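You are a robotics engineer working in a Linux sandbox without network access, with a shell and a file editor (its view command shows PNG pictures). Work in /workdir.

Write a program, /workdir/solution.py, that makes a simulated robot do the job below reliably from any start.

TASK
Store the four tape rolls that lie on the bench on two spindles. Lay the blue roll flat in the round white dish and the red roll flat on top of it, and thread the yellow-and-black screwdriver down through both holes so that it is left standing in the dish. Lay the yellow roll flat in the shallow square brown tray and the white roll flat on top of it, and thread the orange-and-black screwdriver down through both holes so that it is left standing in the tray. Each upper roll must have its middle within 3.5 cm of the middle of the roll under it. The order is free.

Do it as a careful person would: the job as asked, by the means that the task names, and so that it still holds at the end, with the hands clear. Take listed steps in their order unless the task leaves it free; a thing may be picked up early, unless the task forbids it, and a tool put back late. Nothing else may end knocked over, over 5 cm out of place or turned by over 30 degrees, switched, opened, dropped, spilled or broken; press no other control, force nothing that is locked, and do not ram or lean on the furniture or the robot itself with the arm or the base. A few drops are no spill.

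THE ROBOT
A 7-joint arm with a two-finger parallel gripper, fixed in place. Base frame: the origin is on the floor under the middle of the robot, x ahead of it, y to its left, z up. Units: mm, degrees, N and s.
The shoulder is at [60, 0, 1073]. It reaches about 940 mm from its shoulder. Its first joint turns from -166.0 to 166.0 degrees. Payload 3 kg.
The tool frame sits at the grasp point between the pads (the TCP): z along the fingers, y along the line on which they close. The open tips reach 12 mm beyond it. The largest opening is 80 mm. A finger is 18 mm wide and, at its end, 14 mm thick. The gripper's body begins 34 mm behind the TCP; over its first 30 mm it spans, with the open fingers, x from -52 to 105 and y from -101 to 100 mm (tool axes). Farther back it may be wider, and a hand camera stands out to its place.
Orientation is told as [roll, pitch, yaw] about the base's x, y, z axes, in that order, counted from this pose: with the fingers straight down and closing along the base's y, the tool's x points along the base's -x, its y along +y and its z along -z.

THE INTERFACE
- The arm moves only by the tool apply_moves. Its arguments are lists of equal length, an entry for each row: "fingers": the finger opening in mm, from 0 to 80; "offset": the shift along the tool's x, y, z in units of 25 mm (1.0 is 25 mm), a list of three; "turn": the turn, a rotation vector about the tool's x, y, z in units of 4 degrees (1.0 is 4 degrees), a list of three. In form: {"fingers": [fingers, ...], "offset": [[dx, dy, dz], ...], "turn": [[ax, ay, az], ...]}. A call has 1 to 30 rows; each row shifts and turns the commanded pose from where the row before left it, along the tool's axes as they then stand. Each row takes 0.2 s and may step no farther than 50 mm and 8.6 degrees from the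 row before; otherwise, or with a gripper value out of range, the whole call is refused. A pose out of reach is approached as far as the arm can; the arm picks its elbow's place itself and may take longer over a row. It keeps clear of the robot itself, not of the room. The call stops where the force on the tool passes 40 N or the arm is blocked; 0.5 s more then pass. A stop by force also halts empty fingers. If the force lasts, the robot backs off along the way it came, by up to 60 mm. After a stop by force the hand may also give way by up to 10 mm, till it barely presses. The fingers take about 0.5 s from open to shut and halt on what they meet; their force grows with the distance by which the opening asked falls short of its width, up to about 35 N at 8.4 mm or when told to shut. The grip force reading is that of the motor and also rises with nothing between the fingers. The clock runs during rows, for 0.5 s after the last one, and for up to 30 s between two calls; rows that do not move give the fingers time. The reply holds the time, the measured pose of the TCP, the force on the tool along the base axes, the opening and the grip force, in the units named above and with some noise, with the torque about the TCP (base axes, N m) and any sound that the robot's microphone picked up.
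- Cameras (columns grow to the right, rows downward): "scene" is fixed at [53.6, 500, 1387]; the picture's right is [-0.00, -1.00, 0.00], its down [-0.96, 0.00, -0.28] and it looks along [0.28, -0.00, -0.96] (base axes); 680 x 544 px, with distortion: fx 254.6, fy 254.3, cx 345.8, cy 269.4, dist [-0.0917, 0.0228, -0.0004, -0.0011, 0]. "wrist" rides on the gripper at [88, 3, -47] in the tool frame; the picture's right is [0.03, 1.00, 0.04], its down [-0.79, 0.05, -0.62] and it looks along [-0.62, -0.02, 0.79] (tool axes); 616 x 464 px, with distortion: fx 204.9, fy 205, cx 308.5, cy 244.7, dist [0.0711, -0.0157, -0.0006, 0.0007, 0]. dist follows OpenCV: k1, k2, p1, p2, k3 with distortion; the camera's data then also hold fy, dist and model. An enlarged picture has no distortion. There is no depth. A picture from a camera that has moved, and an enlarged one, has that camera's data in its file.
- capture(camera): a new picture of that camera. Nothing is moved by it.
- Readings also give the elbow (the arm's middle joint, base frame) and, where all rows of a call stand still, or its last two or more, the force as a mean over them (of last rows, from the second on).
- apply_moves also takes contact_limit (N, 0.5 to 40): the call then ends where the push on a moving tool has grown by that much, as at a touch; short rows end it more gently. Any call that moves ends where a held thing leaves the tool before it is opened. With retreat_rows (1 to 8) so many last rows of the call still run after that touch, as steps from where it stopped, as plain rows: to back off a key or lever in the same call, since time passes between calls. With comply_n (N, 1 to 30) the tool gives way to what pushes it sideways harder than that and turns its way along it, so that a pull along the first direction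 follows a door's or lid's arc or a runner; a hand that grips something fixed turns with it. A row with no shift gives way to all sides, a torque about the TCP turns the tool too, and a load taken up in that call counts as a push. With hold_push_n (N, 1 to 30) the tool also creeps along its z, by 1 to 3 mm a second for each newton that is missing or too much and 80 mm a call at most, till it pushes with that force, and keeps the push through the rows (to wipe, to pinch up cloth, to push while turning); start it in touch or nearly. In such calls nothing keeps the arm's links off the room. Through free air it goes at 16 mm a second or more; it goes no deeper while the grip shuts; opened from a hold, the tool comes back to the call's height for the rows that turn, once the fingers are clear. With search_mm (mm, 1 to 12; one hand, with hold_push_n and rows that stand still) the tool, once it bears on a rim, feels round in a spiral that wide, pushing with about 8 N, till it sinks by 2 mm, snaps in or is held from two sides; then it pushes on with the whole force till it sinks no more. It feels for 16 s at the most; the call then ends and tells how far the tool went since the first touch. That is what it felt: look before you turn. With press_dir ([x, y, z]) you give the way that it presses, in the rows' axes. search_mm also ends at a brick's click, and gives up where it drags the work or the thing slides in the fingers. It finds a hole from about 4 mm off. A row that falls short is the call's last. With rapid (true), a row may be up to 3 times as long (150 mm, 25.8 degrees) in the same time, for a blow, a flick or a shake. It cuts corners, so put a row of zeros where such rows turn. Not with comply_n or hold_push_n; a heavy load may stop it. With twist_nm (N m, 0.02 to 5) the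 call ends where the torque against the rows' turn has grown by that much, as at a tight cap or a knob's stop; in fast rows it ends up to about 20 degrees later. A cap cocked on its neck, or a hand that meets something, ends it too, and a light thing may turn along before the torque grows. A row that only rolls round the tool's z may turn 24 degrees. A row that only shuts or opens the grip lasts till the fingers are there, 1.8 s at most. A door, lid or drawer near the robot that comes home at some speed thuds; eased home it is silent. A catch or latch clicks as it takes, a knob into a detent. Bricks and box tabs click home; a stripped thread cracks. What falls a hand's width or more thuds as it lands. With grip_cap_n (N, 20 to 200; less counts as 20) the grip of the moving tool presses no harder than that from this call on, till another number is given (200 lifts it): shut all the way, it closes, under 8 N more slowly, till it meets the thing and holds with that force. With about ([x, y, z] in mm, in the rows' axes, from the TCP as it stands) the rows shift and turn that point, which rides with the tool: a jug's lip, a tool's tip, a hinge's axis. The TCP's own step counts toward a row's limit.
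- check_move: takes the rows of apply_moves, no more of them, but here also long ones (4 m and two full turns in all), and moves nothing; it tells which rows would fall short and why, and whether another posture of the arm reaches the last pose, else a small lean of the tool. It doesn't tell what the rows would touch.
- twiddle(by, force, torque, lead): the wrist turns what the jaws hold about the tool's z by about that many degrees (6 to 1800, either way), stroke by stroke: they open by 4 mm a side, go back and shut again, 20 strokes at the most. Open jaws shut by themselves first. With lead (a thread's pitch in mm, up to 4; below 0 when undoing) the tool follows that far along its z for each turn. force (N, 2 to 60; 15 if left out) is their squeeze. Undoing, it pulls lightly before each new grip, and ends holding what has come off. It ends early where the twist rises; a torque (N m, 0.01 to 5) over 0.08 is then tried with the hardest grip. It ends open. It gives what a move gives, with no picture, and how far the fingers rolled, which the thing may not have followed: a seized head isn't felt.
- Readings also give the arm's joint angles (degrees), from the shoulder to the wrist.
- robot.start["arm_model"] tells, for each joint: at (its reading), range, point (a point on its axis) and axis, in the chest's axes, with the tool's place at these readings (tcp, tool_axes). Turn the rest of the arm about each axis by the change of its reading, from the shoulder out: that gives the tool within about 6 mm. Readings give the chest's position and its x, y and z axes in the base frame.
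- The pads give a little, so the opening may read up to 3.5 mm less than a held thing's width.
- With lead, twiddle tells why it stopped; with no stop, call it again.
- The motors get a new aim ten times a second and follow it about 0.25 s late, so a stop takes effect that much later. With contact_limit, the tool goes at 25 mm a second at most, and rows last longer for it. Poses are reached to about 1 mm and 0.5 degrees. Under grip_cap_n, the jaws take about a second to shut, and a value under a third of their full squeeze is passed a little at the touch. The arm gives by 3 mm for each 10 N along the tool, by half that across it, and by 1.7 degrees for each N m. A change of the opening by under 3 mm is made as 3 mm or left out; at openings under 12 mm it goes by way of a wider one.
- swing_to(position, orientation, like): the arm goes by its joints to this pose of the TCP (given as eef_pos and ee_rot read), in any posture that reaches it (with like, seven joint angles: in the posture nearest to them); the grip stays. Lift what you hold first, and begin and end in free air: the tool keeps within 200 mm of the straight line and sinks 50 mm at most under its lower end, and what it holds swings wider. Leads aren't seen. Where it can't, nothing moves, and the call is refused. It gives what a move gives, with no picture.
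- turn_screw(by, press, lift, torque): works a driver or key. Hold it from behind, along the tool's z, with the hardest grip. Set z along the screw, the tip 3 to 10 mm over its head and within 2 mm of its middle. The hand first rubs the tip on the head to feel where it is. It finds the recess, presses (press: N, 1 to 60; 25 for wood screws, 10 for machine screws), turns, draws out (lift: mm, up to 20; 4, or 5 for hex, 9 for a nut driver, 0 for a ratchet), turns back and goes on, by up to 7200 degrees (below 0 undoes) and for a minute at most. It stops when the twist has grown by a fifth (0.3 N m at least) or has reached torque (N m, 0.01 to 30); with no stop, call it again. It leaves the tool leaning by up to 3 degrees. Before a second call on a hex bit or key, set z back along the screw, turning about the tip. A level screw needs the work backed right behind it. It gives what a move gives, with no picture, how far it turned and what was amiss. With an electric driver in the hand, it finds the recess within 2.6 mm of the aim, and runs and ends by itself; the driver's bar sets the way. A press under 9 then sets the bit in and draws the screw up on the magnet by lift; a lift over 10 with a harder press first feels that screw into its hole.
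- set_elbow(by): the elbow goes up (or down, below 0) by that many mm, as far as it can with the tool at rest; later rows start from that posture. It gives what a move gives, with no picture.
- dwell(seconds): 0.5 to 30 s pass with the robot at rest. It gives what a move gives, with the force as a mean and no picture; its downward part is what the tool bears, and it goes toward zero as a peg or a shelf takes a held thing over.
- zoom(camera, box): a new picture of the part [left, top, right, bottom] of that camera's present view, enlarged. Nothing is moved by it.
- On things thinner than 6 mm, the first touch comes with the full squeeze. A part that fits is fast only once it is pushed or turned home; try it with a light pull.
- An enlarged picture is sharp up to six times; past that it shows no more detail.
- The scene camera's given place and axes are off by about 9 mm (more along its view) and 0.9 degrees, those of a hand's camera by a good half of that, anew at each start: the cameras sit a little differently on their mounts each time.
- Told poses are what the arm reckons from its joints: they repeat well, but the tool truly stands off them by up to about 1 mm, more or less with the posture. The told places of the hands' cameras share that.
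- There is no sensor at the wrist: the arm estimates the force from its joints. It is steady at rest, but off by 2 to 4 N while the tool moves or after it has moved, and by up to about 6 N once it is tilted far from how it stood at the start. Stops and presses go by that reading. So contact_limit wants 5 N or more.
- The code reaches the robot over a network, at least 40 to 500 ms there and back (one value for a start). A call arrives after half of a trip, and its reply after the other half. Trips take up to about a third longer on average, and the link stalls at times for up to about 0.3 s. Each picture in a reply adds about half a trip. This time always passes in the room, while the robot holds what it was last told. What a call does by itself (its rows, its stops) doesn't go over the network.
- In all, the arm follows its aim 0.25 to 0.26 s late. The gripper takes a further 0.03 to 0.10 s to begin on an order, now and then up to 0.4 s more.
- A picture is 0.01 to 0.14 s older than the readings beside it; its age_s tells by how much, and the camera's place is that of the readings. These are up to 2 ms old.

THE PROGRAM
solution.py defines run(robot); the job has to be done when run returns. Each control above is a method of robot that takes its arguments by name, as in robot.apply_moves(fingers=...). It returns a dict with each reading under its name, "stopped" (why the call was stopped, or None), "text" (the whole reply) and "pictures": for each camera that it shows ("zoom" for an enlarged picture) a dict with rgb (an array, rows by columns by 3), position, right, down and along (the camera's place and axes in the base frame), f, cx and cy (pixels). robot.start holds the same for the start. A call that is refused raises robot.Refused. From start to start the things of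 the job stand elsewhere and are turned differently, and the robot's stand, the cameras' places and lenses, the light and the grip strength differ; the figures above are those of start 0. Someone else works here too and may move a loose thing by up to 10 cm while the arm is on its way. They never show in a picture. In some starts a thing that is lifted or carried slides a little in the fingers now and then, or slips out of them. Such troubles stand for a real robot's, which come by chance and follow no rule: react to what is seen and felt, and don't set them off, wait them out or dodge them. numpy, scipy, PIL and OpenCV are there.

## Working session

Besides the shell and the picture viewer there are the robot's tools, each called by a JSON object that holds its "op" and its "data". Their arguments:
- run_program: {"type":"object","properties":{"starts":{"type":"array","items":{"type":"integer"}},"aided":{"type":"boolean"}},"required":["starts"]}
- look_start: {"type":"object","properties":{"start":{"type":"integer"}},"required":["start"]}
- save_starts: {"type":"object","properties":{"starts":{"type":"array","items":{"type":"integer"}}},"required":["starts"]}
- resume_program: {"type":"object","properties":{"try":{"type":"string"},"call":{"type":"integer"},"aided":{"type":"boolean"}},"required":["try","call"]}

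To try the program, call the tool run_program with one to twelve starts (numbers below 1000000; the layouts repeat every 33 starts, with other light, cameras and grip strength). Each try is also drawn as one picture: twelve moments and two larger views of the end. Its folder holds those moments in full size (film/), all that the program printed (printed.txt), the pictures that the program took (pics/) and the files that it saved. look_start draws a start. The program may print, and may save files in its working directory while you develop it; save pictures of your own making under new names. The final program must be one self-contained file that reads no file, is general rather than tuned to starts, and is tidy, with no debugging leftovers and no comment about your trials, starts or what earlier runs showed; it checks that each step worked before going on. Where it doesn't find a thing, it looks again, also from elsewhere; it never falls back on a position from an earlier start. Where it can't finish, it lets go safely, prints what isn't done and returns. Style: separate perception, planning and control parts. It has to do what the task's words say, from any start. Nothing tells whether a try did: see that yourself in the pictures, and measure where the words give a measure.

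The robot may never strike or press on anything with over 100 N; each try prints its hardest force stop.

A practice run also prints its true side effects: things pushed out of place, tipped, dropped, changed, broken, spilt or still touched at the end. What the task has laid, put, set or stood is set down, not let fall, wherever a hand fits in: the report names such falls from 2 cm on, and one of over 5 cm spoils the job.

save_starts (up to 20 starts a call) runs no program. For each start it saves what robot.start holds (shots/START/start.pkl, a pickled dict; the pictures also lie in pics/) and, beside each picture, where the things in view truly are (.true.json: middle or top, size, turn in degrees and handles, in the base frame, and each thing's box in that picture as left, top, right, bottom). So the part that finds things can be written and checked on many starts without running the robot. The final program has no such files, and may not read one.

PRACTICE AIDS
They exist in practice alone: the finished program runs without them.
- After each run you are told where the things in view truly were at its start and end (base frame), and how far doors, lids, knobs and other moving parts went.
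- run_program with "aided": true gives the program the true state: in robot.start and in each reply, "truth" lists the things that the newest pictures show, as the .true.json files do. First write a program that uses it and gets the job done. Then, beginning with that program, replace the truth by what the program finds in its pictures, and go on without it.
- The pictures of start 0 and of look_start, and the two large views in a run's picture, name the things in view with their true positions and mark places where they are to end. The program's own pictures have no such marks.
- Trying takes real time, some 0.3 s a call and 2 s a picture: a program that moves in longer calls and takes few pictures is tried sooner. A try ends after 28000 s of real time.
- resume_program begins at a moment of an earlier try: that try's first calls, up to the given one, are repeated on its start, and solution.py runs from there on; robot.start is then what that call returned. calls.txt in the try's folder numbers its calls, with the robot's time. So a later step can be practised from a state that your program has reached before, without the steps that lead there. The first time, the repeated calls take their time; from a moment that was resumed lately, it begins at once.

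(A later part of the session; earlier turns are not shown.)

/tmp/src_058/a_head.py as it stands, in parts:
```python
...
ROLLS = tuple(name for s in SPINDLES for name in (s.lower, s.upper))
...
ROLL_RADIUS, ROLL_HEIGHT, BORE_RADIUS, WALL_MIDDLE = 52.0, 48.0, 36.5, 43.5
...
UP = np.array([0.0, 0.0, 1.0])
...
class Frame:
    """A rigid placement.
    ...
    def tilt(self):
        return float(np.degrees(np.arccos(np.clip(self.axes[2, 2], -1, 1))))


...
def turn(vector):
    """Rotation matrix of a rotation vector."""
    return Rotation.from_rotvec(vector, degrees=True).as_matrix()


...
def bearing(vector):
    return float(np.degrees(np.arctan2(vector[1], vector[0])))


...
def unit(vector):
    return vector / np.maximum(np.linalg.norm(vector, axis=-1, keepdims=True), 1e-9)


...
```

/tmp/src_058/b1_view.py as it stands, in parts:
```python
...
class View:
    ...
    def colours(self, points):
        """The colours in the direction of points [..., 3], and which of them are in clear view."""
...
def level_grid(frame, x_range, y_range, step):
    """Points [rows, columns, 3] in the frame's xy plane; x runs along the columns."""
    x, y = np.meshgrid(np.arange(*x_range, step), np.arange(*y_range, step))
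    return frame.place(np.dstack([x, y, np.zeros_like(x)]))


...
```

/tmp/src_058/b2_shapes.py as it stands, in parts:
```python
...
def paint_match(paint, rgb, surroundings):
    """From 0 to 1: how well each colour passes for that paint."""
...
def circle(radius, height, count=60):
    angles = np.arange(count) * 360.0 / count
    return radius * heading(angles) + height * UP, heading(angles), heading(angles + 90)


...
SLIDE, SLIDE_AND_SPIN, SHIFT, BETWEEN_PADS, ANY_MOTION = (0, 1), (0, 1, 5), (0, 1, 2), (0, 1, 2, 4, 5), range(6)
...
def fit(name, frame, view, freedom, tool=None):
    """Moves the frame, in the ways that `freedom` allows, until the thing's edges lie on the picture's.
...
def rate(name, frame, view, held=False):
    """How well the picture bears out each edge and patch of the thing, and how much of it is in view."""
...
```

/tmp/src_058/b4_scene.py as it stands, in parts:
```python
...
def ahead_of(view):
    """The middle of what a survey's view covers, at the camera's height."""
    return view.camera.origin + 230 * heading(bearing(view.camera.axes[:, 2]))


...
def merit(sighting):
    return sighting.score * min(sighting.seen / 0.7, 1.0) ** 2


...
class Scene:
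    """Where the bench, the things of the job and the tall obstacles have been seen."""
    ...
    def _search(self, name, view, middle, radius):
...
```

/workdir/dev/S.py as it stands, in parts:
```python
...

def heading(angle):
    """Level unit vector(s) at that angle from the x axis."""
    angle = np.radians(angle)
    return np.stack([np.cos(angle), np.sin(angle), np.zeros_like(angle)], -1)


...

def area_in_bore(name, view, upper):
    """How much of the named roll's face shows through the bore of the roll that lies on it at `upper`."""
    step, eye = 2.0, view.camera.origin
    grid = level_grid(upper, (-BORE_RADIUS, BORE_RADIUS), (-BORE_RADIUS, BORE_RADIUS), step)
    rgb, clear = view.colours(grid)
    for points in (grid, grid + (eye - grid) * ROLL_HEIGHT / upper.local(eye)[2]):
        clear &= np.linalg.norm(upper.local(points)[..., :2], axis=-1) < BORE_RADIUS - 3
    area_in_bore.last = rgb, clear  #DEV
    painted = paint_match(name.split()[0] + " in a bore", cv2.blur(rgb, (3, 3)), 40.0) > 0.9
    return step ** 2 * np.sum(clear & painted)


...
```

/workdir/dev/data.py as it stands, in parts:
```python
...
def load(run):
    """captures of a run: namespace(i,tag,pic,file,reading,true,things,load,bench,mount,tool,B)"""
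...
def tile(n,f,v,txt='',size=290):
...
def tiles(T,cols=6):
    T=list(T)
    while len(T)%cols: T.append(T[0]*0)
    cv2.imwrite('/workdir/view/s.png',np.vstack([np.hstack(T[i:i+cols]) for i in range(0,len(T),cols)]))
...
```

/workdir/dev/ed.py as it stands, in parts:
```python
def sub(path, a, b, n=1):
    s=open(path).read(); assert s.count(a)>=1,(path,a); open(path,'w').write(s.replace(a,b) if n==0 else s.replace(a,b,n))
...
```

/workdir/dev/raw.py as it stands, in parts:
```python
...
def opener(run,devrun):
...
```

```bash
cd /workdir && cat src/e_ctrl.py; cat dev/build.sh dev/resume.sh dev/drops.py; cat dev/data.py dev/raw.py
```

```text
# ======================================================================================
# Control
# ======================================================================================

class Slipped(Exception):
    """The held thing has left the fingers; `frame` is where it was last."""

    def __init__(self, name, frame):
        super().__init__(f"the {name} has slipped out of the fingers")
        self.name, self.frame = name, frame


class Slid(Exception):
    """The held thing no longer lies in the fingers as it must."""


class Arm:
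    """The robot's calls, in terms of tool poses."""

    def __init__(self, robot):
        self.robot = robot
        self.load = None
        self._read(robot.start, 0.0)
        self.opening = min(self.width, 80.0)

    def _read(self, reply, near_yaw):
        axes = Rotation.from_euler("xyz", reply["ee_rot"], degrees=True).as_matrix() @ FINGERS_DOWN
        self.frame = Frame(reply["eef_pos"], axes)
        self.pose = frame_pose(self.frame, near_yaw)
        self.joints = np.array(reply["joint angles"], float)
        self.width = float(reply["width"])

    def _call(self, control, near_yaw, **arguments):
        """Returns why the robot stopped, if it did."""
        try:
            reply = control(**arguments)
        except self.robot.Refused as refusal:
            raise Setback(f"a move was refused: {refusal}") from refusal
        self._read(reply, near_yaw)
        return reply["stopped"]

    def _apply(self, poses, **options):
        """One call with a row for each pose."""
        frames = [self.frame, *map(pose_frame, poses)]
        steps = [here.inverse() @ there for here, there in zip(frames, frames[1:])]
        turns = Rotation.from_matrix([step.axes for step in steps]).as_rotvec(degrees=True)
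        return self._call(self.robot.apply_moves, (self.pose[3] + poses[-1][3]) / 2,
                          fingers=[float(self.opening)] * len(steps),
                          offset=[(step.origin / 25).tolist() for step in steps],
                          turn=(turns / 4).tolist(), **options)

    def _follow(self, waypoints, stride, **options):
        """Along straight lines, `stride` mm a row; returns why the robot stopped, if it did."""
        poses, start, stopped = [], self.pose, None
        row_turn = min(8.0, stride / 4 + 1)
        for goal in waypoints:
            change = goal - start
            rows = int(max(np.linalg.norm(change[:3]) / stride, np.abs(change[3:]).sum() / row_turn)) + 1
            poses += [start + change * (row + 1) / rows for row in range(rows)]
            start = goal
        while poses and not stopped:
            stopped, poses = self._apply(poses[:30], **options), poses[30:]
            if self.load and stopped:
                self.pause(0.5)
            self._check_load()
        return stopped

    def _check_load(self):
        if self.load and self.width < 1.5:
            (name, held), self.load = self.load, None
            raise Slipped(name, self.frame @ held)

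    def move(self, *waypoints, stride=None):
        """Through free air."""
        stopped = self._follow(waypoints, stride or (25.0 if self.load else 40.0))
        if stopped:
            raise Setback(f"a move was cut short: {stopped}")
        if np.abs(self.pose - waypoints[-1]).max() > 6:
            raise Setback("the arm fell short of a pose")

    def feel(self, *waypoints, stride=5.0, force=7.0):
        """Slowly, stopping at a touch; returns whether there was one."""
        return bool(self._follow(waypoints, stride, contact_limit=force))

    def pause(self, seconds):
        self._call(self.robot.dwell, self.pose[3], seconds=seconds)

    def twisted(self):
        """Whether the arm has drifted into a posture in which it would soon meet the ends of its joints."""
        return self.joints[1] < 0 or abs(self.joints[2]) > 35

    def untwist(self):
        """Raises the elbow and turns the upper arm straight, with the tool at rest."""
        self._call(self.robot.set_elbow, self.pose[3], by=300)
        if abs(self.joints[2]) > 110:       # from there, with the elbow at its highest, the swing would wind it further
            self._call(self.robot.set_elbow, self.pose[3], by=-6)
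        note('untwist', self.joints, self.pose.round())  #DEV
        swivel, lean, twist, *others = self.joints.tolist()
        orientation = Rotation.from_matrix(self.frame.axes @ FINGERS_DOWN).as_euler("xyz", degrees=True).tolist()
        self._call(self.robot.swing_to, self.pose[3], position=self.frame.origin.tolist(), orientation=orientation,
                   like=[wrap(swivel + twist), float(lean * np.cos(np.radians(twist))), 0.0, *others])
        note('untwisted', self.joints, self.pose.round())  #DEV

    def grip(self, opening):
        self.opening = opening
        self._apply([self.pose] * 3)

    def shot(self):
        """A picture of the hand camera, with the palm and the fingers as its screens."""
        picture = self.robot.capture(camera="wrist")["pictures"]["wrist"]
        screens = [[(x, y, z) for y in (-100, 100)
                    for x, z in ((-52, -36), (-18, -33), (18, -35), (30, -50), (-52, -50))]]
        for side in (-1, 1):
            screens.append([(x, side * (self.width / 2 + y), z) for x in (-11, 11)
                            for y, z in ((-2, 14), (15, 14), (29, -34), (-2, -34))])
        return Shot(picture, [self.frame.place(corners) for corners in screens])


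cd /workdir; cat src/a_head.py src/b*_*.py src/c_kin.py src/d_plan.py src/e_ctrl.py src/f_job.py dev/tail.py > dev/S.py; cp dev/S.py solution.py
# dev/resume.sh DEVRUN 'python statements on job' : solution.py for resume_program with the beliefs of that dev run's end
cd /workdir; sh dev/build.sh; dev/py - "$1" "$2" <<'P' >> solution.py
import sys,pickle,base64,numpy as np,data,S
run='runs/'+sys.argv[1]; L=pickle.load(open(run+'/log.pkl','rb')); E=data.load(run); first=[e for e in E if e.front][0]
st=[kw['state'] for n,kw,r in L if n=='capture'][-1]
blob=dict(start=L[0][2],state=st,tall=np.load(run+'/tall.npy'),first={k:(v.origin,v.axes) for k,v in first.things.items()})
print('''
import base64
BLOB=pickle.loads(base64.b64decode(%r))
def spy_init(job,robot):
    now=robot.start; robot.start=BLOB['start']; real_init(job,robot); robot.job=job; robot.log[0]=('start',{},dict(BLOB['start']))
    robot.t=dict(parse(BLOB['start']['truth'])); robot.B=robot.t['dish']['foot_top_z'][0]
    job.arm._read(now,job.planner.kinematics.azimuth(np.array(now['eef_pos']))+45); job.arm.opening=job.arm.width if job.arm.width>36 else 0.
    sc,st=job.scene,BLOB['state']; sc.bench=st['bench']; sc.mount=Frame(*st['mount']); sc.front=Frame(*st['front']); sc.tall=cKDTree(BLOB['tall'])
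    sc.things={k:Frame(*v) for k,v in BLOB['first'].items()}
    for k in sc.things: sc._note_berth(k); sc.last_seen[k]=sc.things[k]
    sc.things={k:Frame(*v) for k,v in st['things'].items()}
    job.observer.survey=lambda:job.arm.pause(.5)
    %s
'''%(base64.b64encode(pickle.dumps(blob)).decode(),sys.argv[2]))
P

# test wrapper: opens the fingers at a random row of a carry
_real_apply=Arm._apply; _drop={}
def _dropping_apply(self,poses,**o):
    if not _drop: _drop.update(rng=np.random.default_rng(int(abs(self.pose[:3]).sum()*10)+SALT),plan={},n=0)
    if self.load and len(poses)>3:
        name=self.load.name; rng=_drop['rng']
        if name not in _drop['plan']: _drop['plan'][name]=int(rng.uniform(8,30 if name in ROLLS else 38)) if rng.random()<(RATE if name in ROLLS else DRATE) else 10**6
        k=_drop['plan'][name]; _drop['plan'][name]-=len(poses)
        if 0<=k<len(poses):
            _drop['plan'][name]=10**6
            if k: _real_apply(self,poses[:k],**o)
            self.opening=self.width+8; _real_apply(self,poses[k:k+3]); note('DROP',name,self.pose.round())
            self.opening=0.; _real_apply(self,[self.pose]*3); self.pause(1.)
            note('LANDED',{k:SPY.t[KEY[name]].get(k) for k in('centre','yaw','tilt')}); return 'dropped'
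    return _real_apply(self,poses,**o)
Arm._apply=_dropping_apply
import sys,glob,pickle,types; sys.path.insert(0,'/workdir/dev')
import cv2,numpy as np,S
KEY=S.KEY
def tool(r): return S.Frame(r['eef_pos'],S.Rotation.from_euler('xyz',r['ee_rot'],degrees=True).as_matrix()@S.FINGERS_DOWN)
def load(run):
    """captures of a run: namespace(i,tag,pic,file,reading,true,things,load,bench,mount,tool,B)"""
    L=pickle.load(open(run+'/log.pkl','rb')); t0=S.parse(L[0][2].get('truth',[])); B=t0['dish']['foot_top_z'][0] if t0 else None
    files=[f for f in sorted(glob.glob(run+'/pics/*.png')) if '/000_' not in f]; out=[]
    for i,(n,kw,rep) in enumerate(L):
        if 'eef_pos' in rep: last=rep
        if n=='capture' and len(out)<len(files):
            st=kw['state']
            out.append(types.SimpleNamespace(run=run,i=i,tag=kw['tag'].replace('_run_module_as_main/_run_code/',''),pic=list(rep['pictures'].values())[0],file=files[len(out)],reading=last,true=kw['true'],B=B,
              things={k:S.Frame(*v) for k,v in st['things'].items()},load=st['load'] and S.Load(st['load'][0],S.Frame(*st['load'][1:])),bench=st['bench'],front=st.get('front') and S.Frame(*st['front']),mount=S.Frame(*st['mount']),tool=tool(last)))
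    for e in out: e.final_mount=out[-1].mount; e.final_bench=out[-1].bench
    return out
def shot(e):
    pic=dict(e.pic,rgb=cv2.imread(e.file)[...,::-1].copy())
    a=S.Arm(types.SimpleNamespace(start=e.reading,capture=lambda camera:{'pictures':{'wrist':pic}})); return a.shot()
def view(e): return S.View(shot(e),e.final_mount)
def true(e,n): return S.true_frame(n,e.true[KEY[n]],e.B,e.tool if e.load and e.load.name==n else None)
def at(run,i): return [e for e in load(run) if e.i==i][0]
def tile(n,f,v,txt='',size=290):
    lk=S.looks(n,f.local(v.camera.origin)); o,st,seen=S.trace_edges(lk,f,v,6.); r=S.rate(n,f,v)
    P=v.project(f.place(lk.edges)); Q=P[seen] if seen.sum()>5 else P; Q=np.vstack([Q]+[v.project(f.place(sp)) for _,sp in lk.patches]).clip(0,620); c=(Q.min(0)+Q.max(0))/2; k=size/(np.ptp(Q,axis=0).max()*1.35+8)
    im=cv2.warpAffine(v.rgb*(.6+.4*v.clear[...,None]),np.c_[np.eye(2)*k,size/2-c*k],(size,size),flags=cv2.INTER_CUBIC).clip(0,255)[...,::-1].astype(np.uint8).copy()
    u=lambda p:tuple(map(int,np.clip(np.rint((p-c)*k+size/2),-999,999)))
    for p,a,s in zip(P,st/(1+(o/2.2)**4),seen): cv2.circle(im,u(p),1 if s else 0,(int(255*(1-a)),int(255*a),int(255*(1-a))),-1)
    for _,sp in lk.patches:
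        for p in v.project(f.place(sp)): cv2.circle(im,u(p),0,(255,255,255),-1)
    cv2.putText(im,'%.2f e%.2f p%s s%.2f'%(r.score,S.rate.last[0],np.round(S.rate.last[1],2),r.seen),(2,14),0,.45,(255,255,255)); cv2.putText(im,txt,(2,size-5),0,.45,(255,255,255))
    return im
def tiles(T,cols=6):
    T=list(T)
    while len(T)%cols: T.append(T[0]*0)
    cv2.imwrite('/workdir/view/s.png',np.vstack([np.hstack(T[i:i+cols]) for i in range(0,len(T),cols)]))
def world(run,i):
    """planner as it stood after call i (beliefs from the next capture)"""
    L=pickle.load(open(run+'/log.pkl','rb')); st=L[0][2]; E=load(run); e=([e for e in E if e.i>i] or E[-1:])[0]
    r=[rep for n,kw,rep in L[:i+1] if 'eef_pos' in rep][-1]
    arm=S.Arm(types.SimpleNamespace(start=r)); k=S.Kinematics(st); arm.pose[3]=S.wrap(arm.pose[3],k.azimuth(arm.pose)+45)
    sc=S.Scene(st['pictures']['scene']['position'],e.bench); sc.things=dict(e.things); sc.mount=e.mount; sc.front=e.front; sc.tall=S.cKDTree(np.load(run+'/tall.npy'))
    sc.berths={k:[true(E[0],n) for n in k if KEY[n] in E[0].true] for k in(S.ROLLS,S.DRIVERS)}
    if e.load and 2<r['width']<36 and r['grasp_force']>5: arm.load=e.load
    S.OUT=sys.stdout
    return S.Planner(k,sc,arm),e
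"""views of a run without log (final build); calibration and tool->camera from a dev run of the same start"""
import json,types,cv2,numpy as np,S,data
def opener(run,devrun):
    E=data.load('/workdir/runs/'+devrun); e=E[-1]; v=data.view(e); rel=v.told.inverse()@e.tool
    def view(k,width=45.):
        f='/workdir/runs/%s/pics/%03d_wrist'%(run,k); pic=json.load(open(f+'.json')); pic['rgb']=cv2.imread(f+'.png')[...,::-1].copy()
        a=S.Arm.__new__(S.Arm); a.robot=types.SimpleNamespace(capture=lambda camera:{'pictures':{'wrist':pic}}); a.width=width
        a.frame=S.View(S.Shot(pic,[]),e.mount).told@rel
        return S.View(a.shot(),e.mount)
    sc=S.Scene([0,0,0],e.bench); sc.things=dict(e.things); sc.mount=e.mount; sc.front=e.front
    return view,sc
```

```bash
cd /workdir && sh dev/build.sh && echo 'MOST_ATTEMPTS=3; ORDER=ORDER[:3]' >> solution.py; sed -n 195,222p src/d_plan.py; grep -n 'def true_frame' -A14 dev/tail.py
```

```text
                                                   ((0, 1), (0.5, 1), (1, 1), (0, 0.5))):
            vias = []
            for end, share in ((start, early), (goal, late)):
                pull = min(inward, hinge(level_distance(end, shoulder) - 400))
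                position = end[:3] - pull * heading(self.kinematics.azimuth(end))
                position[2] = max(start[2], goal[2]) + rise
                vias.append(np.append(position, start[3:] + share * (goal[3:] - start[3:])))
            options.append(Option(5 + rise / 4 + inward / 10 + 4 * (early + 1 - late), [*vias, goal]))
        return self._best(options, "travel", in_transit=True)

    def station(self, azimuth):
        """Poses high over the bench: one to survey it from, and three beside that one for depth."""
        options = []
        for radius, aside in product((505, 460, 410, 360), (0, -7, 7)):
            yaw = azimuth + aside
            first = make_pose(self.kinematics.shoulder + radius * heading(yaw) + 140 * UP, yaw, -3.0)
            options.append(Option((505 - radius) / 2 + 2 * abs(aside),
                                  [first] + [shifted(first, 45 * heading(yaw + way)) for way in (-60, 0, 60)]))
        return self._best(options, "survey the bench")

    def rest_pose(self):
        """A pose in free air at which the upper arm stands upright, so that it can turn about itself."""
        options = []
        for aside, (radius, height) in product((0, -15, 15, -30, 30), ((545, -30), (515, -90), (565, 30))):
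            yaw = self.kinematics.azimuth(self.arm.pose) + aside
            options.append(Option(abs(aside) / 3 + abs(height + 30) / 6,
                                  [make_pose(self.kinematics.shoulder + radius * heading(yaw) + height * UP, yaw)]))
        return self._best(options, "straighten the arm")[0]
20:def true_frame(n,x,B,tool=None):
21-    c=np.array(x['centre'],float); A=turn([0,0,x['yaw']])
22-    if n in DRIVERS:
23-        if x['tilt']<2 and c[2]<B+18: return lying(n,[*(c-A[:,0]*DRIVER_LENGTH[n]/2)[:2],B],x['yaw'])
24-        if tool is not None: c=c+3.2*tool.axes[:,2]
25-        d=unit(c-np.array(x['handles'][0])); A=turn(bearing(d)*UP)@turn([0,-np.degrees(np.arcsin(d[2])),0])
26-        return Frame(c-A[:,0]*DRIVER_LENGTH[n]/2,A)
27-    return Frame([c[0],c[1],c[2]-24 if n in ROLLS else B],A)
28-class Spy:
29-    def __init__(s,r):
30-        s.r=r; s.start=r.start; s.Refused=r.Refused; s.t=parse(r.start.get('truth',[])); s.job=None
31-        s.log=[('start',{},{k:(v if k!='pictures' else {c:{a:b for a,b in p.items() if a!='rgb'} for c,p in v.items()}) for k,v in r.start.items()})]
32-        s.B=s.t['dish']['foot_top_z'][0] if 'dish' in s.t else 0
33-    def __getattr__(s,n):
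34-        def f(**kw):
```

{"op": "run_program", "data": {"starts": [254], "aided": true}}

```text
start 254: the program ran to its end; ended at 169 s after 99 calls; force stops 0; side effects: none; picture: runs/059_start254/film.png
truly, at the start (base frame, mm): parcel tape roll middle [657.0, 178.0, 846.0], turned 14.0 degrees; trinket dish middle [619.0, 380.0, 834.0], turned -87.0 degrees; parcel tape roll middle [833.0, 57.0, 846.0], turned -145.0 degrees; flat screwdriver middle [291.0, 675.0, 837.0], turned -121.0 degrees; trinket dish top [619.0, 380.0, 830.0], turned -87.0 degrees; parcel tape roll middle [333.0, 568.0, 846.0], turned 106.0 degrees; brown tray top [493.0, 496.0, 825.0], turned -126.0 degrees; parcel tape roll middle [788.0, 259.0, 846.0], turned -43.0 degrees; cross screwdriver middle [168.0, 791.0, 837.0], turned 123.0 degrees; tray middle [493.0, 496.0, 837.0], turned -126.0 degrees
truly, at the end (base frame, mm): parcel tape roll middle [617.0, 381.0, 870.0], turned 34.0 degrees; trinket dish middle [619.0, 380.0, 834.0], turned -87.0 degrees; parcel tape roll middle [833.0, 57.0, 846.0], turned -145.0 degrees; flat screwdriver middle [291.0, 675.0, 837.0], turned -121.0 degrees; parcel tape roll middle [491.0, 496.0, 850.0], turned 91.0 degrees; parcel tape roll middle [490.0, 496.0, 898.0], turned -28.0 degrees; cross screwdriver middle [168.0, 791.0, 837.0], turned 123.0 degrees; tray middle [493.0, 496.0, 837.0], turned -126.0 degrees
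truly, parts that move: order carton right flap turns from 0 (shut) to 170 (open) degrees: 162.8 at the start, 162.8 to 162.8 on the way, 162.8 at the end; order carton front flap turns from 0 (shut) to 170 (open) degrees: 154.9 at the start, 154.9 to 154.9 on the way, 154.9 at the end; barcode scanner power switch turns from -10 (shut) to 10 (open) degrees: -10 at the start, -10 to -10 on the way, -10 at the end; postal scale tare button slides from 0 (shut) to 3 (open) mm: -0 at the start, -0 to -0 on the way, -0 at the end; postal scale power switch turns from -10 (shut) to 10 (open) degrees: -10 at the start, -10 to -10 on the way, -10 at the end
Both spindles are complete.
```

```bash
cd /workdir && cat > /tmp/v.py <<'E'
import glob,cv2,numpy as np
calls=[l.split() for l in open('/workdir/runs/058_start254/calls.txt') if l[0].isdigit()]
caps=[int(c[0]) for c in calls if c[-1]=='capture']
files=[f for f in sorted(glob.glob('/workdir/runs/058_start254/pics/*.png')) if '/000_' not in f]
print(len(caps),len(files)); sel=[(c,f) for c,f in zip(caps,files) if c>84][:12]
T=[]
for c,f in sel:
    im=cv2.resize(cv2.imread(f),(410,309)); cv2.putText(im,'%d %s'%(c,f[-13:-10]),(3,16),0,.55,(0,255,0),2); T.append(im)
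cv2.imwrite('/workdir/view/s.png',np.vstack([np.hstack(T[i:i+4]) for i in (0,4,8)]))
print([(c,int(f[-13:-10])) for c,f in zip(caps,files) if c>84])
E
dev/py /tmp/v.py; grep -l 'LANDED.*tilt.: \(8\|9\)[0-9]' runs/05*/dev.txt; grep 'LANDED\|DROP' runs/052_start102/dev.txt
```

```text
132 132
[(86, 103), (90, 108), (92, 111), (94, 113), (96, 116), (98, 118), (100, 121), (106, 128), (108, 130), (110, 133), (112, 135), (114, 138), (116, 140), (122, 147), (124, 150), (126, 152), (128, 155), (130, 157), (132, 159), (138, 166), (140, 168), (142, 171), (144, 173), (146, 175), (148, 178), (154, 184), (156, 187), (158, 189), (160, 191), (162, 194), (164, 196), (170, 203), (172, 205), (174, 207), (176, 209), (178, 212), (180, 214), (186, 220), (188, 223), (190, 225), (192, 227), (194, 229), (196, 232), (202, 238), (204, 240), (206, 243), (208, 245), (210, 247), (212, 249), (218, 256), (220, 258), (222, 260), (224, 262), (226, 265), (228, 267), (237, 276), (239, 278), (243, 283), (245, 285), (251, 291), (256, 297), (258, 299), (262, 303), (269, 310), (274, 316), (276, 318), (280, 322), (287, 330), (289, 332), (291, 334), (295, 338), (302, 345), (304, 347), (306, 350), (310, 354), (317, 361), (319, 363), (321, 365), (325, 370), (332, 377), (334, 379), (336, 381), (340, 385), (347, 393), (349, 395), (351, 397), (355, 401), (362, 408), (364, 410), (366, 412), (370, 417), (377, 424), (379, 426), (381, 428), (385, 432), (392, 440), (394, 442), (396, 444), (400, 448), (407, 455)]
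runs/052_start102/dev.txt
runs/052_start106/dev.txt
runs/055_start111/dev.txt
runs/056_start114/dev.txt
runs/056_start115/dev.txt
runs/056_start117/dev.txt
74 DROP blue roll [575. 312. 939.  21.  -0.   0.]
76 LANDED {'centre': [565.0, 227.0, 850.0], 'yaw': 149.0, 'tilt': 0}
124 DROP white roll [513. 360. 960. -60.   0.  12.]
126 LANDED {'centre': [493.0, 357.0, 877.0], 'yaw': -33.0, 'tilt': 90}
```

View /workdir/view/s.png

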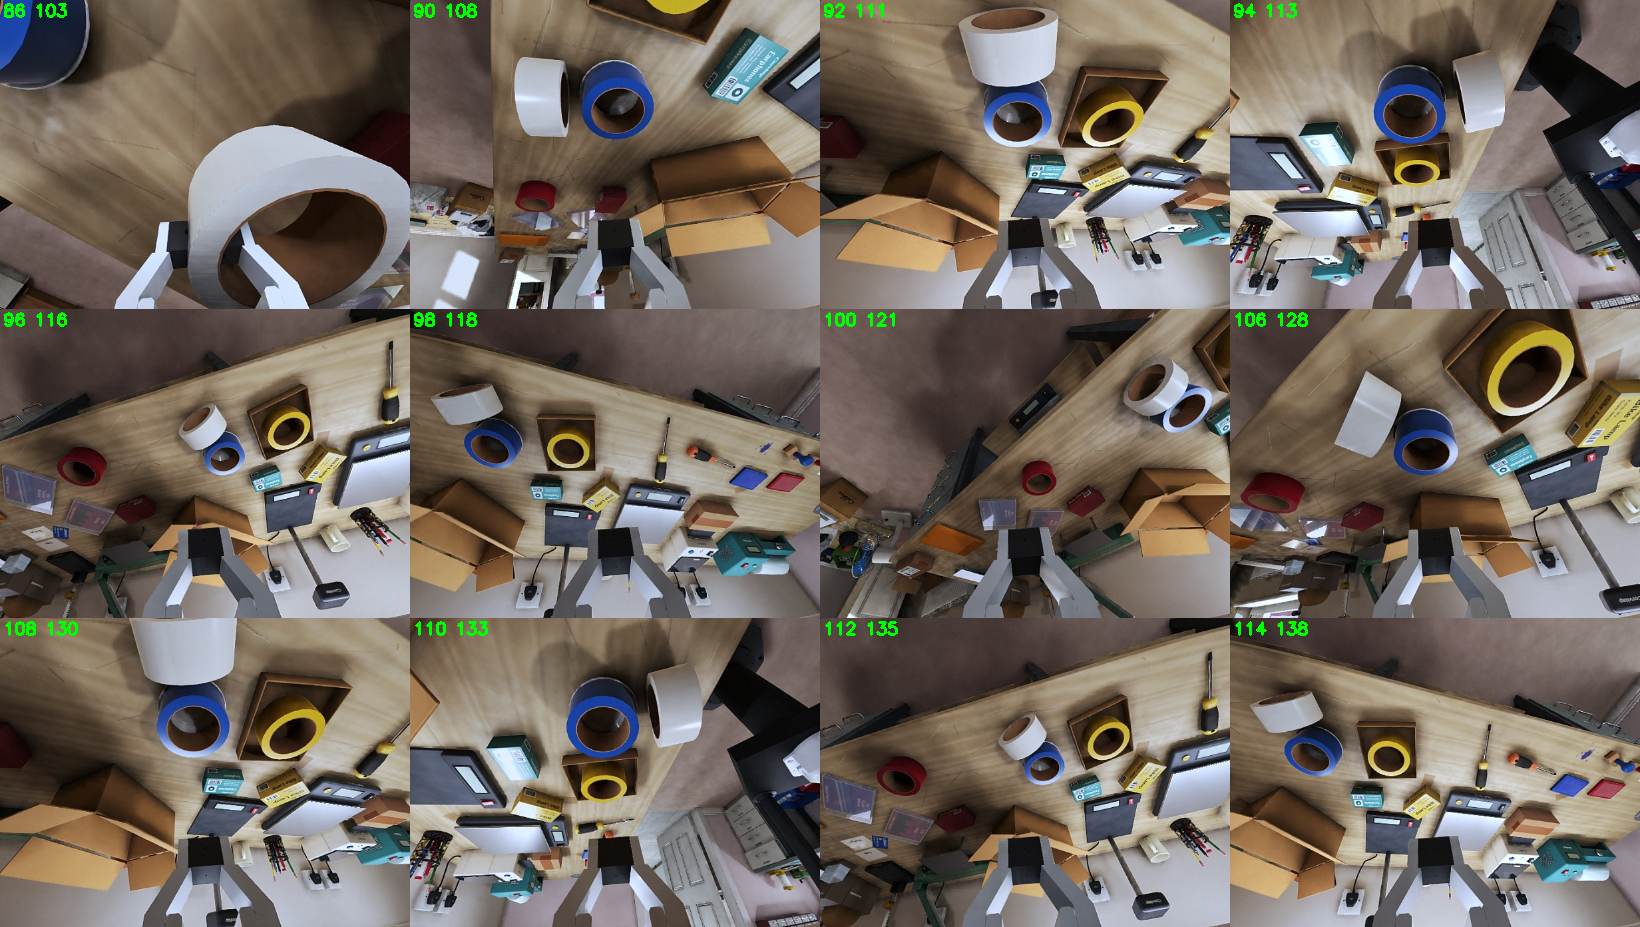

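```bash
cd /workdir && cat dev/ed.py; cat > /tmp/e.py <<'E'
from ed import *
sub('a_head','''def heading(angle):''','''def on_edge(place, facing):
    """The frame of a roll that stands on its wall at `place`, with its upper face turned that way."""
    return Frame(place + ROLL_RADIUS * UP, turn(facing * UP) @ turn([0, 90, 0])) @ Frame(-ROLL_HEIGHT / 2 * UP)


def is_on_edge(name, frame):
    return name in ROLLS and frame.tilt() > 55


def heading(angle):''')
sub('b3_search','''def area_in_bore(''','''def search_on_edge(name, view, middle, radius):
    """Sightings of a roll that stands on its wall and shows one of its faces."""
    grid = level_grid(Frame(middle), (-radius, radius), (-radius, radius), 5.0)
    to_eye = unit(view.camera.origin - grid)
    surroundings = cv2.blur(view.colours(grid)[0].max(2), (41, 41))

    def share(paint, roll, ring_radius):
        ring = roll.place(circle(ring_radius, ROLL_HEIGHT, 10)[0])
        return np.mean([paint_match(paint, rgb, 0.7 * surroundings) * clear
                        for rgb, clear in (view.colours(grid + point) for point in ring)], 0)

    sightings, paint = [], name.split()[0]
    for facing in range(0, 360, 15):
        roll = on_edge(0 * UP, facing)
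        score = (share(paint, roll, 45) - share(paint, roll, 29)) * (to_eye @ heading(facing) > 0.25)
        place = grid.reshape(-1, 3)[cv2.blur(score, (3, 3)).argmax()]
        sightings.append(rate(name, fit(name, on_edge(place, facing), view, SLIDE_AND_SPIN), view))
    return sightings


def area_in_bore(''')
E
dev/py /tmp/e.py; sh dev/build.sh; cat > /tmp/t.py <<'E'
import raw,data,S,numpy as np,time
view,sc=raw.opener('058_start254','059_start254'); n='white roll'; T=[]
def one(v,mid,rad,txt,sc):
    t=time.time(); ss=S.search_on_edge(n,v,mid,rad); b=max(ss,key=S.merit); t=time.time()-t
    sc.things.pop(n,None); o=sc._search(n,v,mid,rad)
    print(txt,'%.1fs'%t,round(S.merit(b),2),b.frame.place([0,0,24]).round(),round(S.bearing(b.frame.axes[:,2])),'| old',o and (round(S.merit(o),2),o.frame.place([0,0,24]).round(),round(o.frame.tilt())))
    T.append(data.tile(n,b.frame,v,txt,size=250))
for k in (108,111,113,116,118,121,135,140):
    v=view(k,0.); st=k in(116,118,121,135,140)
    one(v,np.r_[S.ahead_of(v)[:2] if st else [620,330],sc.bench],400. if st else 200.,str(k),sc)
E=[e for e in data.load('/workdir/runs/052_start102') if e.i>126][:10]
for e in E:
    s2=S.Scene([0,0,0],e.bench); s2.things=dict(e.things); one(data.view(e),np.array([500,350,e.bench]),200.,'102:%d'%e.i,s2)
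data.tiles(T)
E
dev/py /tmp/t.py
```

```text
def sub(path, a, b, n=1):
    s=open(path).read(); assert s.count(a)>=1,(path,a); open(path,'w').write(s.replace(a,b) if n==0 else s.replace(a,b,n))
def between(path,a,b,new):
    s=open(path).read(); i=s.index(a); j=s.index(b,i); open(path,'w').write(s[:i]+new+s[j:])Traceback (most recent call last):
  File "/tmp/e.py", line 2, in <module>
    sub('a_head','''def heading(angle):''','''def on_edge(place, facing):
    ~~~^^^^^^^^^^^^^^^^^^^^^^^^^^^^^^^^^^^^^^^^^^^^^^^^^^^^^^^^^^^^^^^^^^
        """The frame of a roll that stands on its wall at `place`, with its upper face turned that way."""
        ^^^^^^^^^^^^^^^^^^^^^^^^^^^^^^^^^^^^^^^^^^^^^^^^^^^^^^^^^^^^^^^^^^^^^^^^^^^^^^^^^^^^^^^^^^^^^^^^^^
    ...<6 lines>...
    
    
    def heading(angle):''')
    ^^^^^^^^^^^^^^^^^^^^^^^
  File "/workdir/dev/ed.py", line 2, in sub
    s=open(path).read(); assert s.count(a)>=1,(path,a); open(path,'w').write(s.replace(a,b) if n==0 else s.replace(a,b,n))
      ~~~~^^^^^^
FileNotFoundError: [Errno 2] No such file or directory: 'a_head'
Traceback (most recent call last):
  File "/tmp/t.py", line 10, in <module>
    one(v,np.r_[S.ahead_of(v)[:2] if st else [620,330],sc.bench],400. if st else 200.,str(k),sc)
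    ~~~^^^^^^^^^^^^^^^^^^^^^^^^^^^^^^^^^^^^^^^^^^^^^^^^^^^^^^^^^^^^^^^^^^^^^^^^^^^^^^^^^^^^^^^^^
  File "/tmp/t.py", line 4, in one
    t=time.time(); ss=S.search_on_edge(n,v,mid,rad); b=max(ss,key=S.merit); t=time.time()-t
                      ^^^^^^^^^^^^^^^^
AttributeError: module 'S' has no attribute 'search_on_edge'
```

View /workdir/view/s.png

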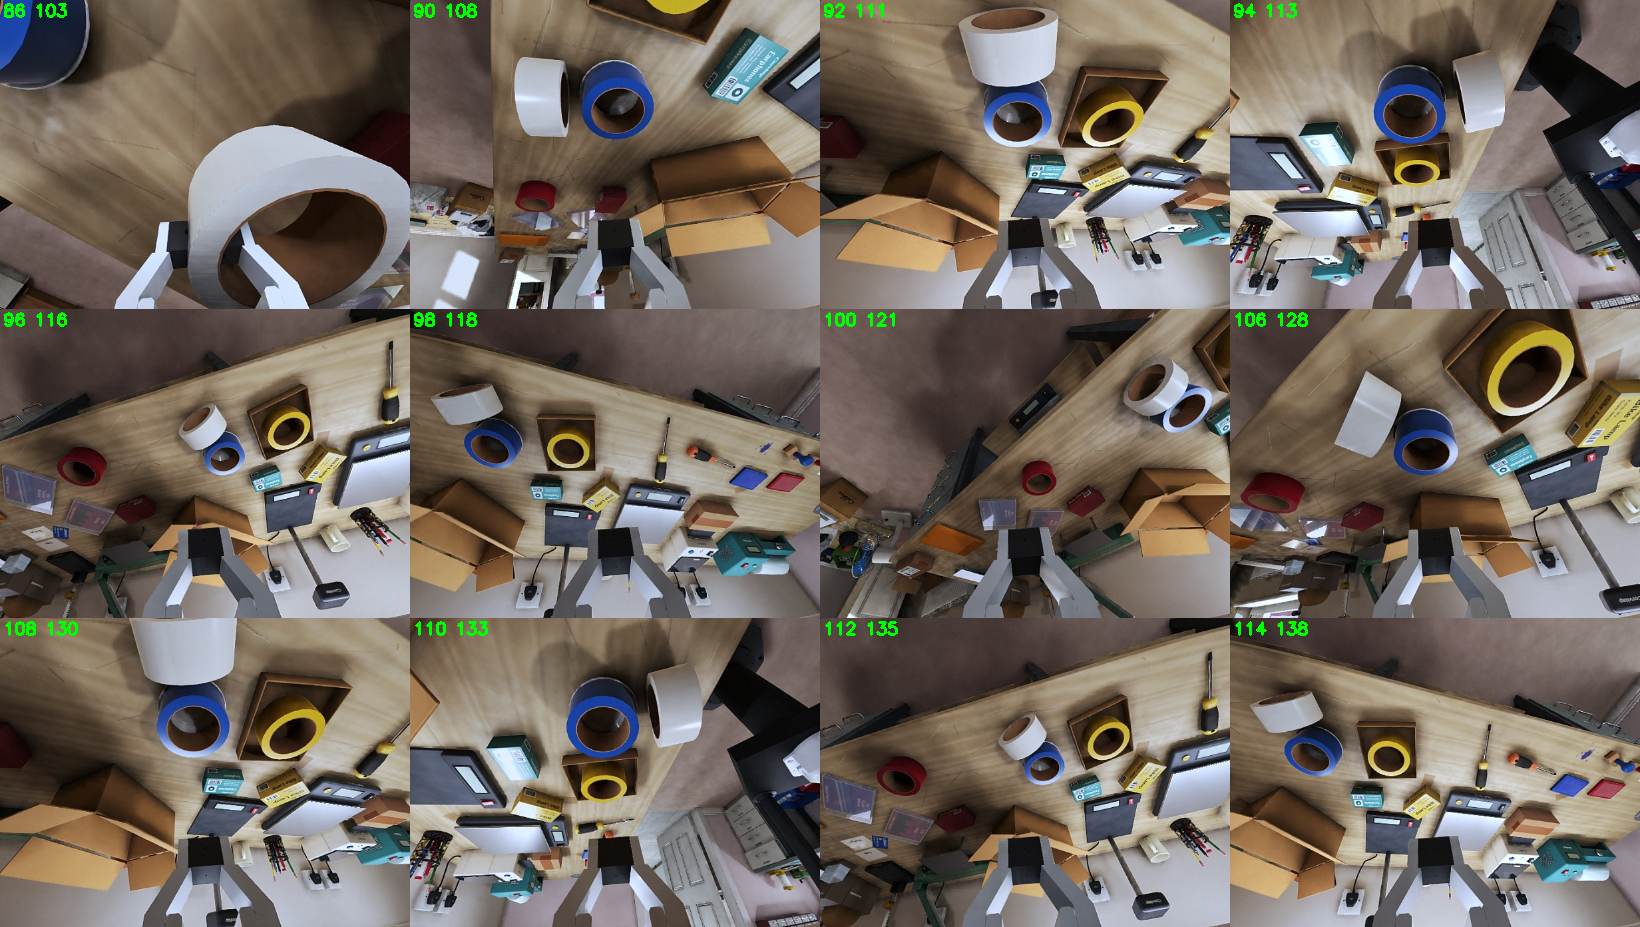

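```bash
cd /workdir && sed -i "s#sub('a_head'#sub('src/a_head.py'#; s#sub('b3_search'#sub('src/b3_search.py'#" /tmp/e.py && dev/py /tmp/e.py && sh dev/build.sh && cp /tmp/t.py dev/t_edge.py && dev/py dev/t_edge.py
```

```text
108 0.4s 0.17 [572. 295. 874.] 63 | old (np.float64(0.17), array([574., 395., 918.]), 0)
111 0.4s 0.08 [646. 418. 874.] -126 | old (np.float64(0.44), array([594., 345., 918.]), 9)
113 0.4s 0.09 [589. 520. 874.] -124 | old (np.float64(0.15), array([609., 525., 918.]), 0)
116 0.9s 0.48 [572. 294. 874.] -117 | old (np.float64(0.28), array([586., 359., 918.]), 0)
118 1.0s 0.04 [215. 725. 874.] -119 | old (np.float64(0.25), array([486., 495., 856.]), 20)
121 1.1s 0.44 [572. 294. 874.] -117 | old (np.float64(0.64), array([619., 383., 870.]), 0)
135 1.1s 0.48 [572. 295. 874.] -117 | old (np.float64(0.29), array([586., 359., 918.]), 0)
140 1.0s 0.43 [572. 294. 874.] -116 | old (np.float64(0.63), array([620., 383., 870.]), 0)
102:129 0.4s 0.1 [623. 446. 880.] -165 | old (np.float64(0.18), array([538., 433., 909.]), 14)
102:131 0.5s 0.31 [609. 464. 880.] -131 | old (np.float64(0.37), array([581., 434., 876.]), 0)
102:172 0.4s 0.04 [687. 220. 880.] 150 | old (np.float64(0.01), array([712., 310., 924.]), 0)
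102:174 0.4s 0.01 [668. 278. 880.] -62 | old (np.float64(0.0), array([617., 226., 852.]), 0)
102:178 0.4s 0.01 [671. 292. 880.] -63 | old (np.float64(0.01), array([716., 271., 924.]), 0)
102:180 0.4s 0.2 [605. 463. 880.] -125 | old (np.float64(0.23), array([581., 433., 876.]), 0)
102:181 0.5s 0.2 [605. 463. 880.] -125 | old (np.float64(0.23), array([581., 433., 876.]), 0)
102:188 0.5s 0.12 [565. 216. 880.] 118 | old (np.float64(0.07), array([537., 271., 900.]), 0)
102:206 0.4s 0.05 [531. 488. 880.] 142 | old (np.float64(0.29), array([423., 470., 855.]), 21)
102:208 0.5s 0.18 [492. 363. 880.] -114 | old (np.float64(0.32), array([581., 434., 876.]), 0)
```

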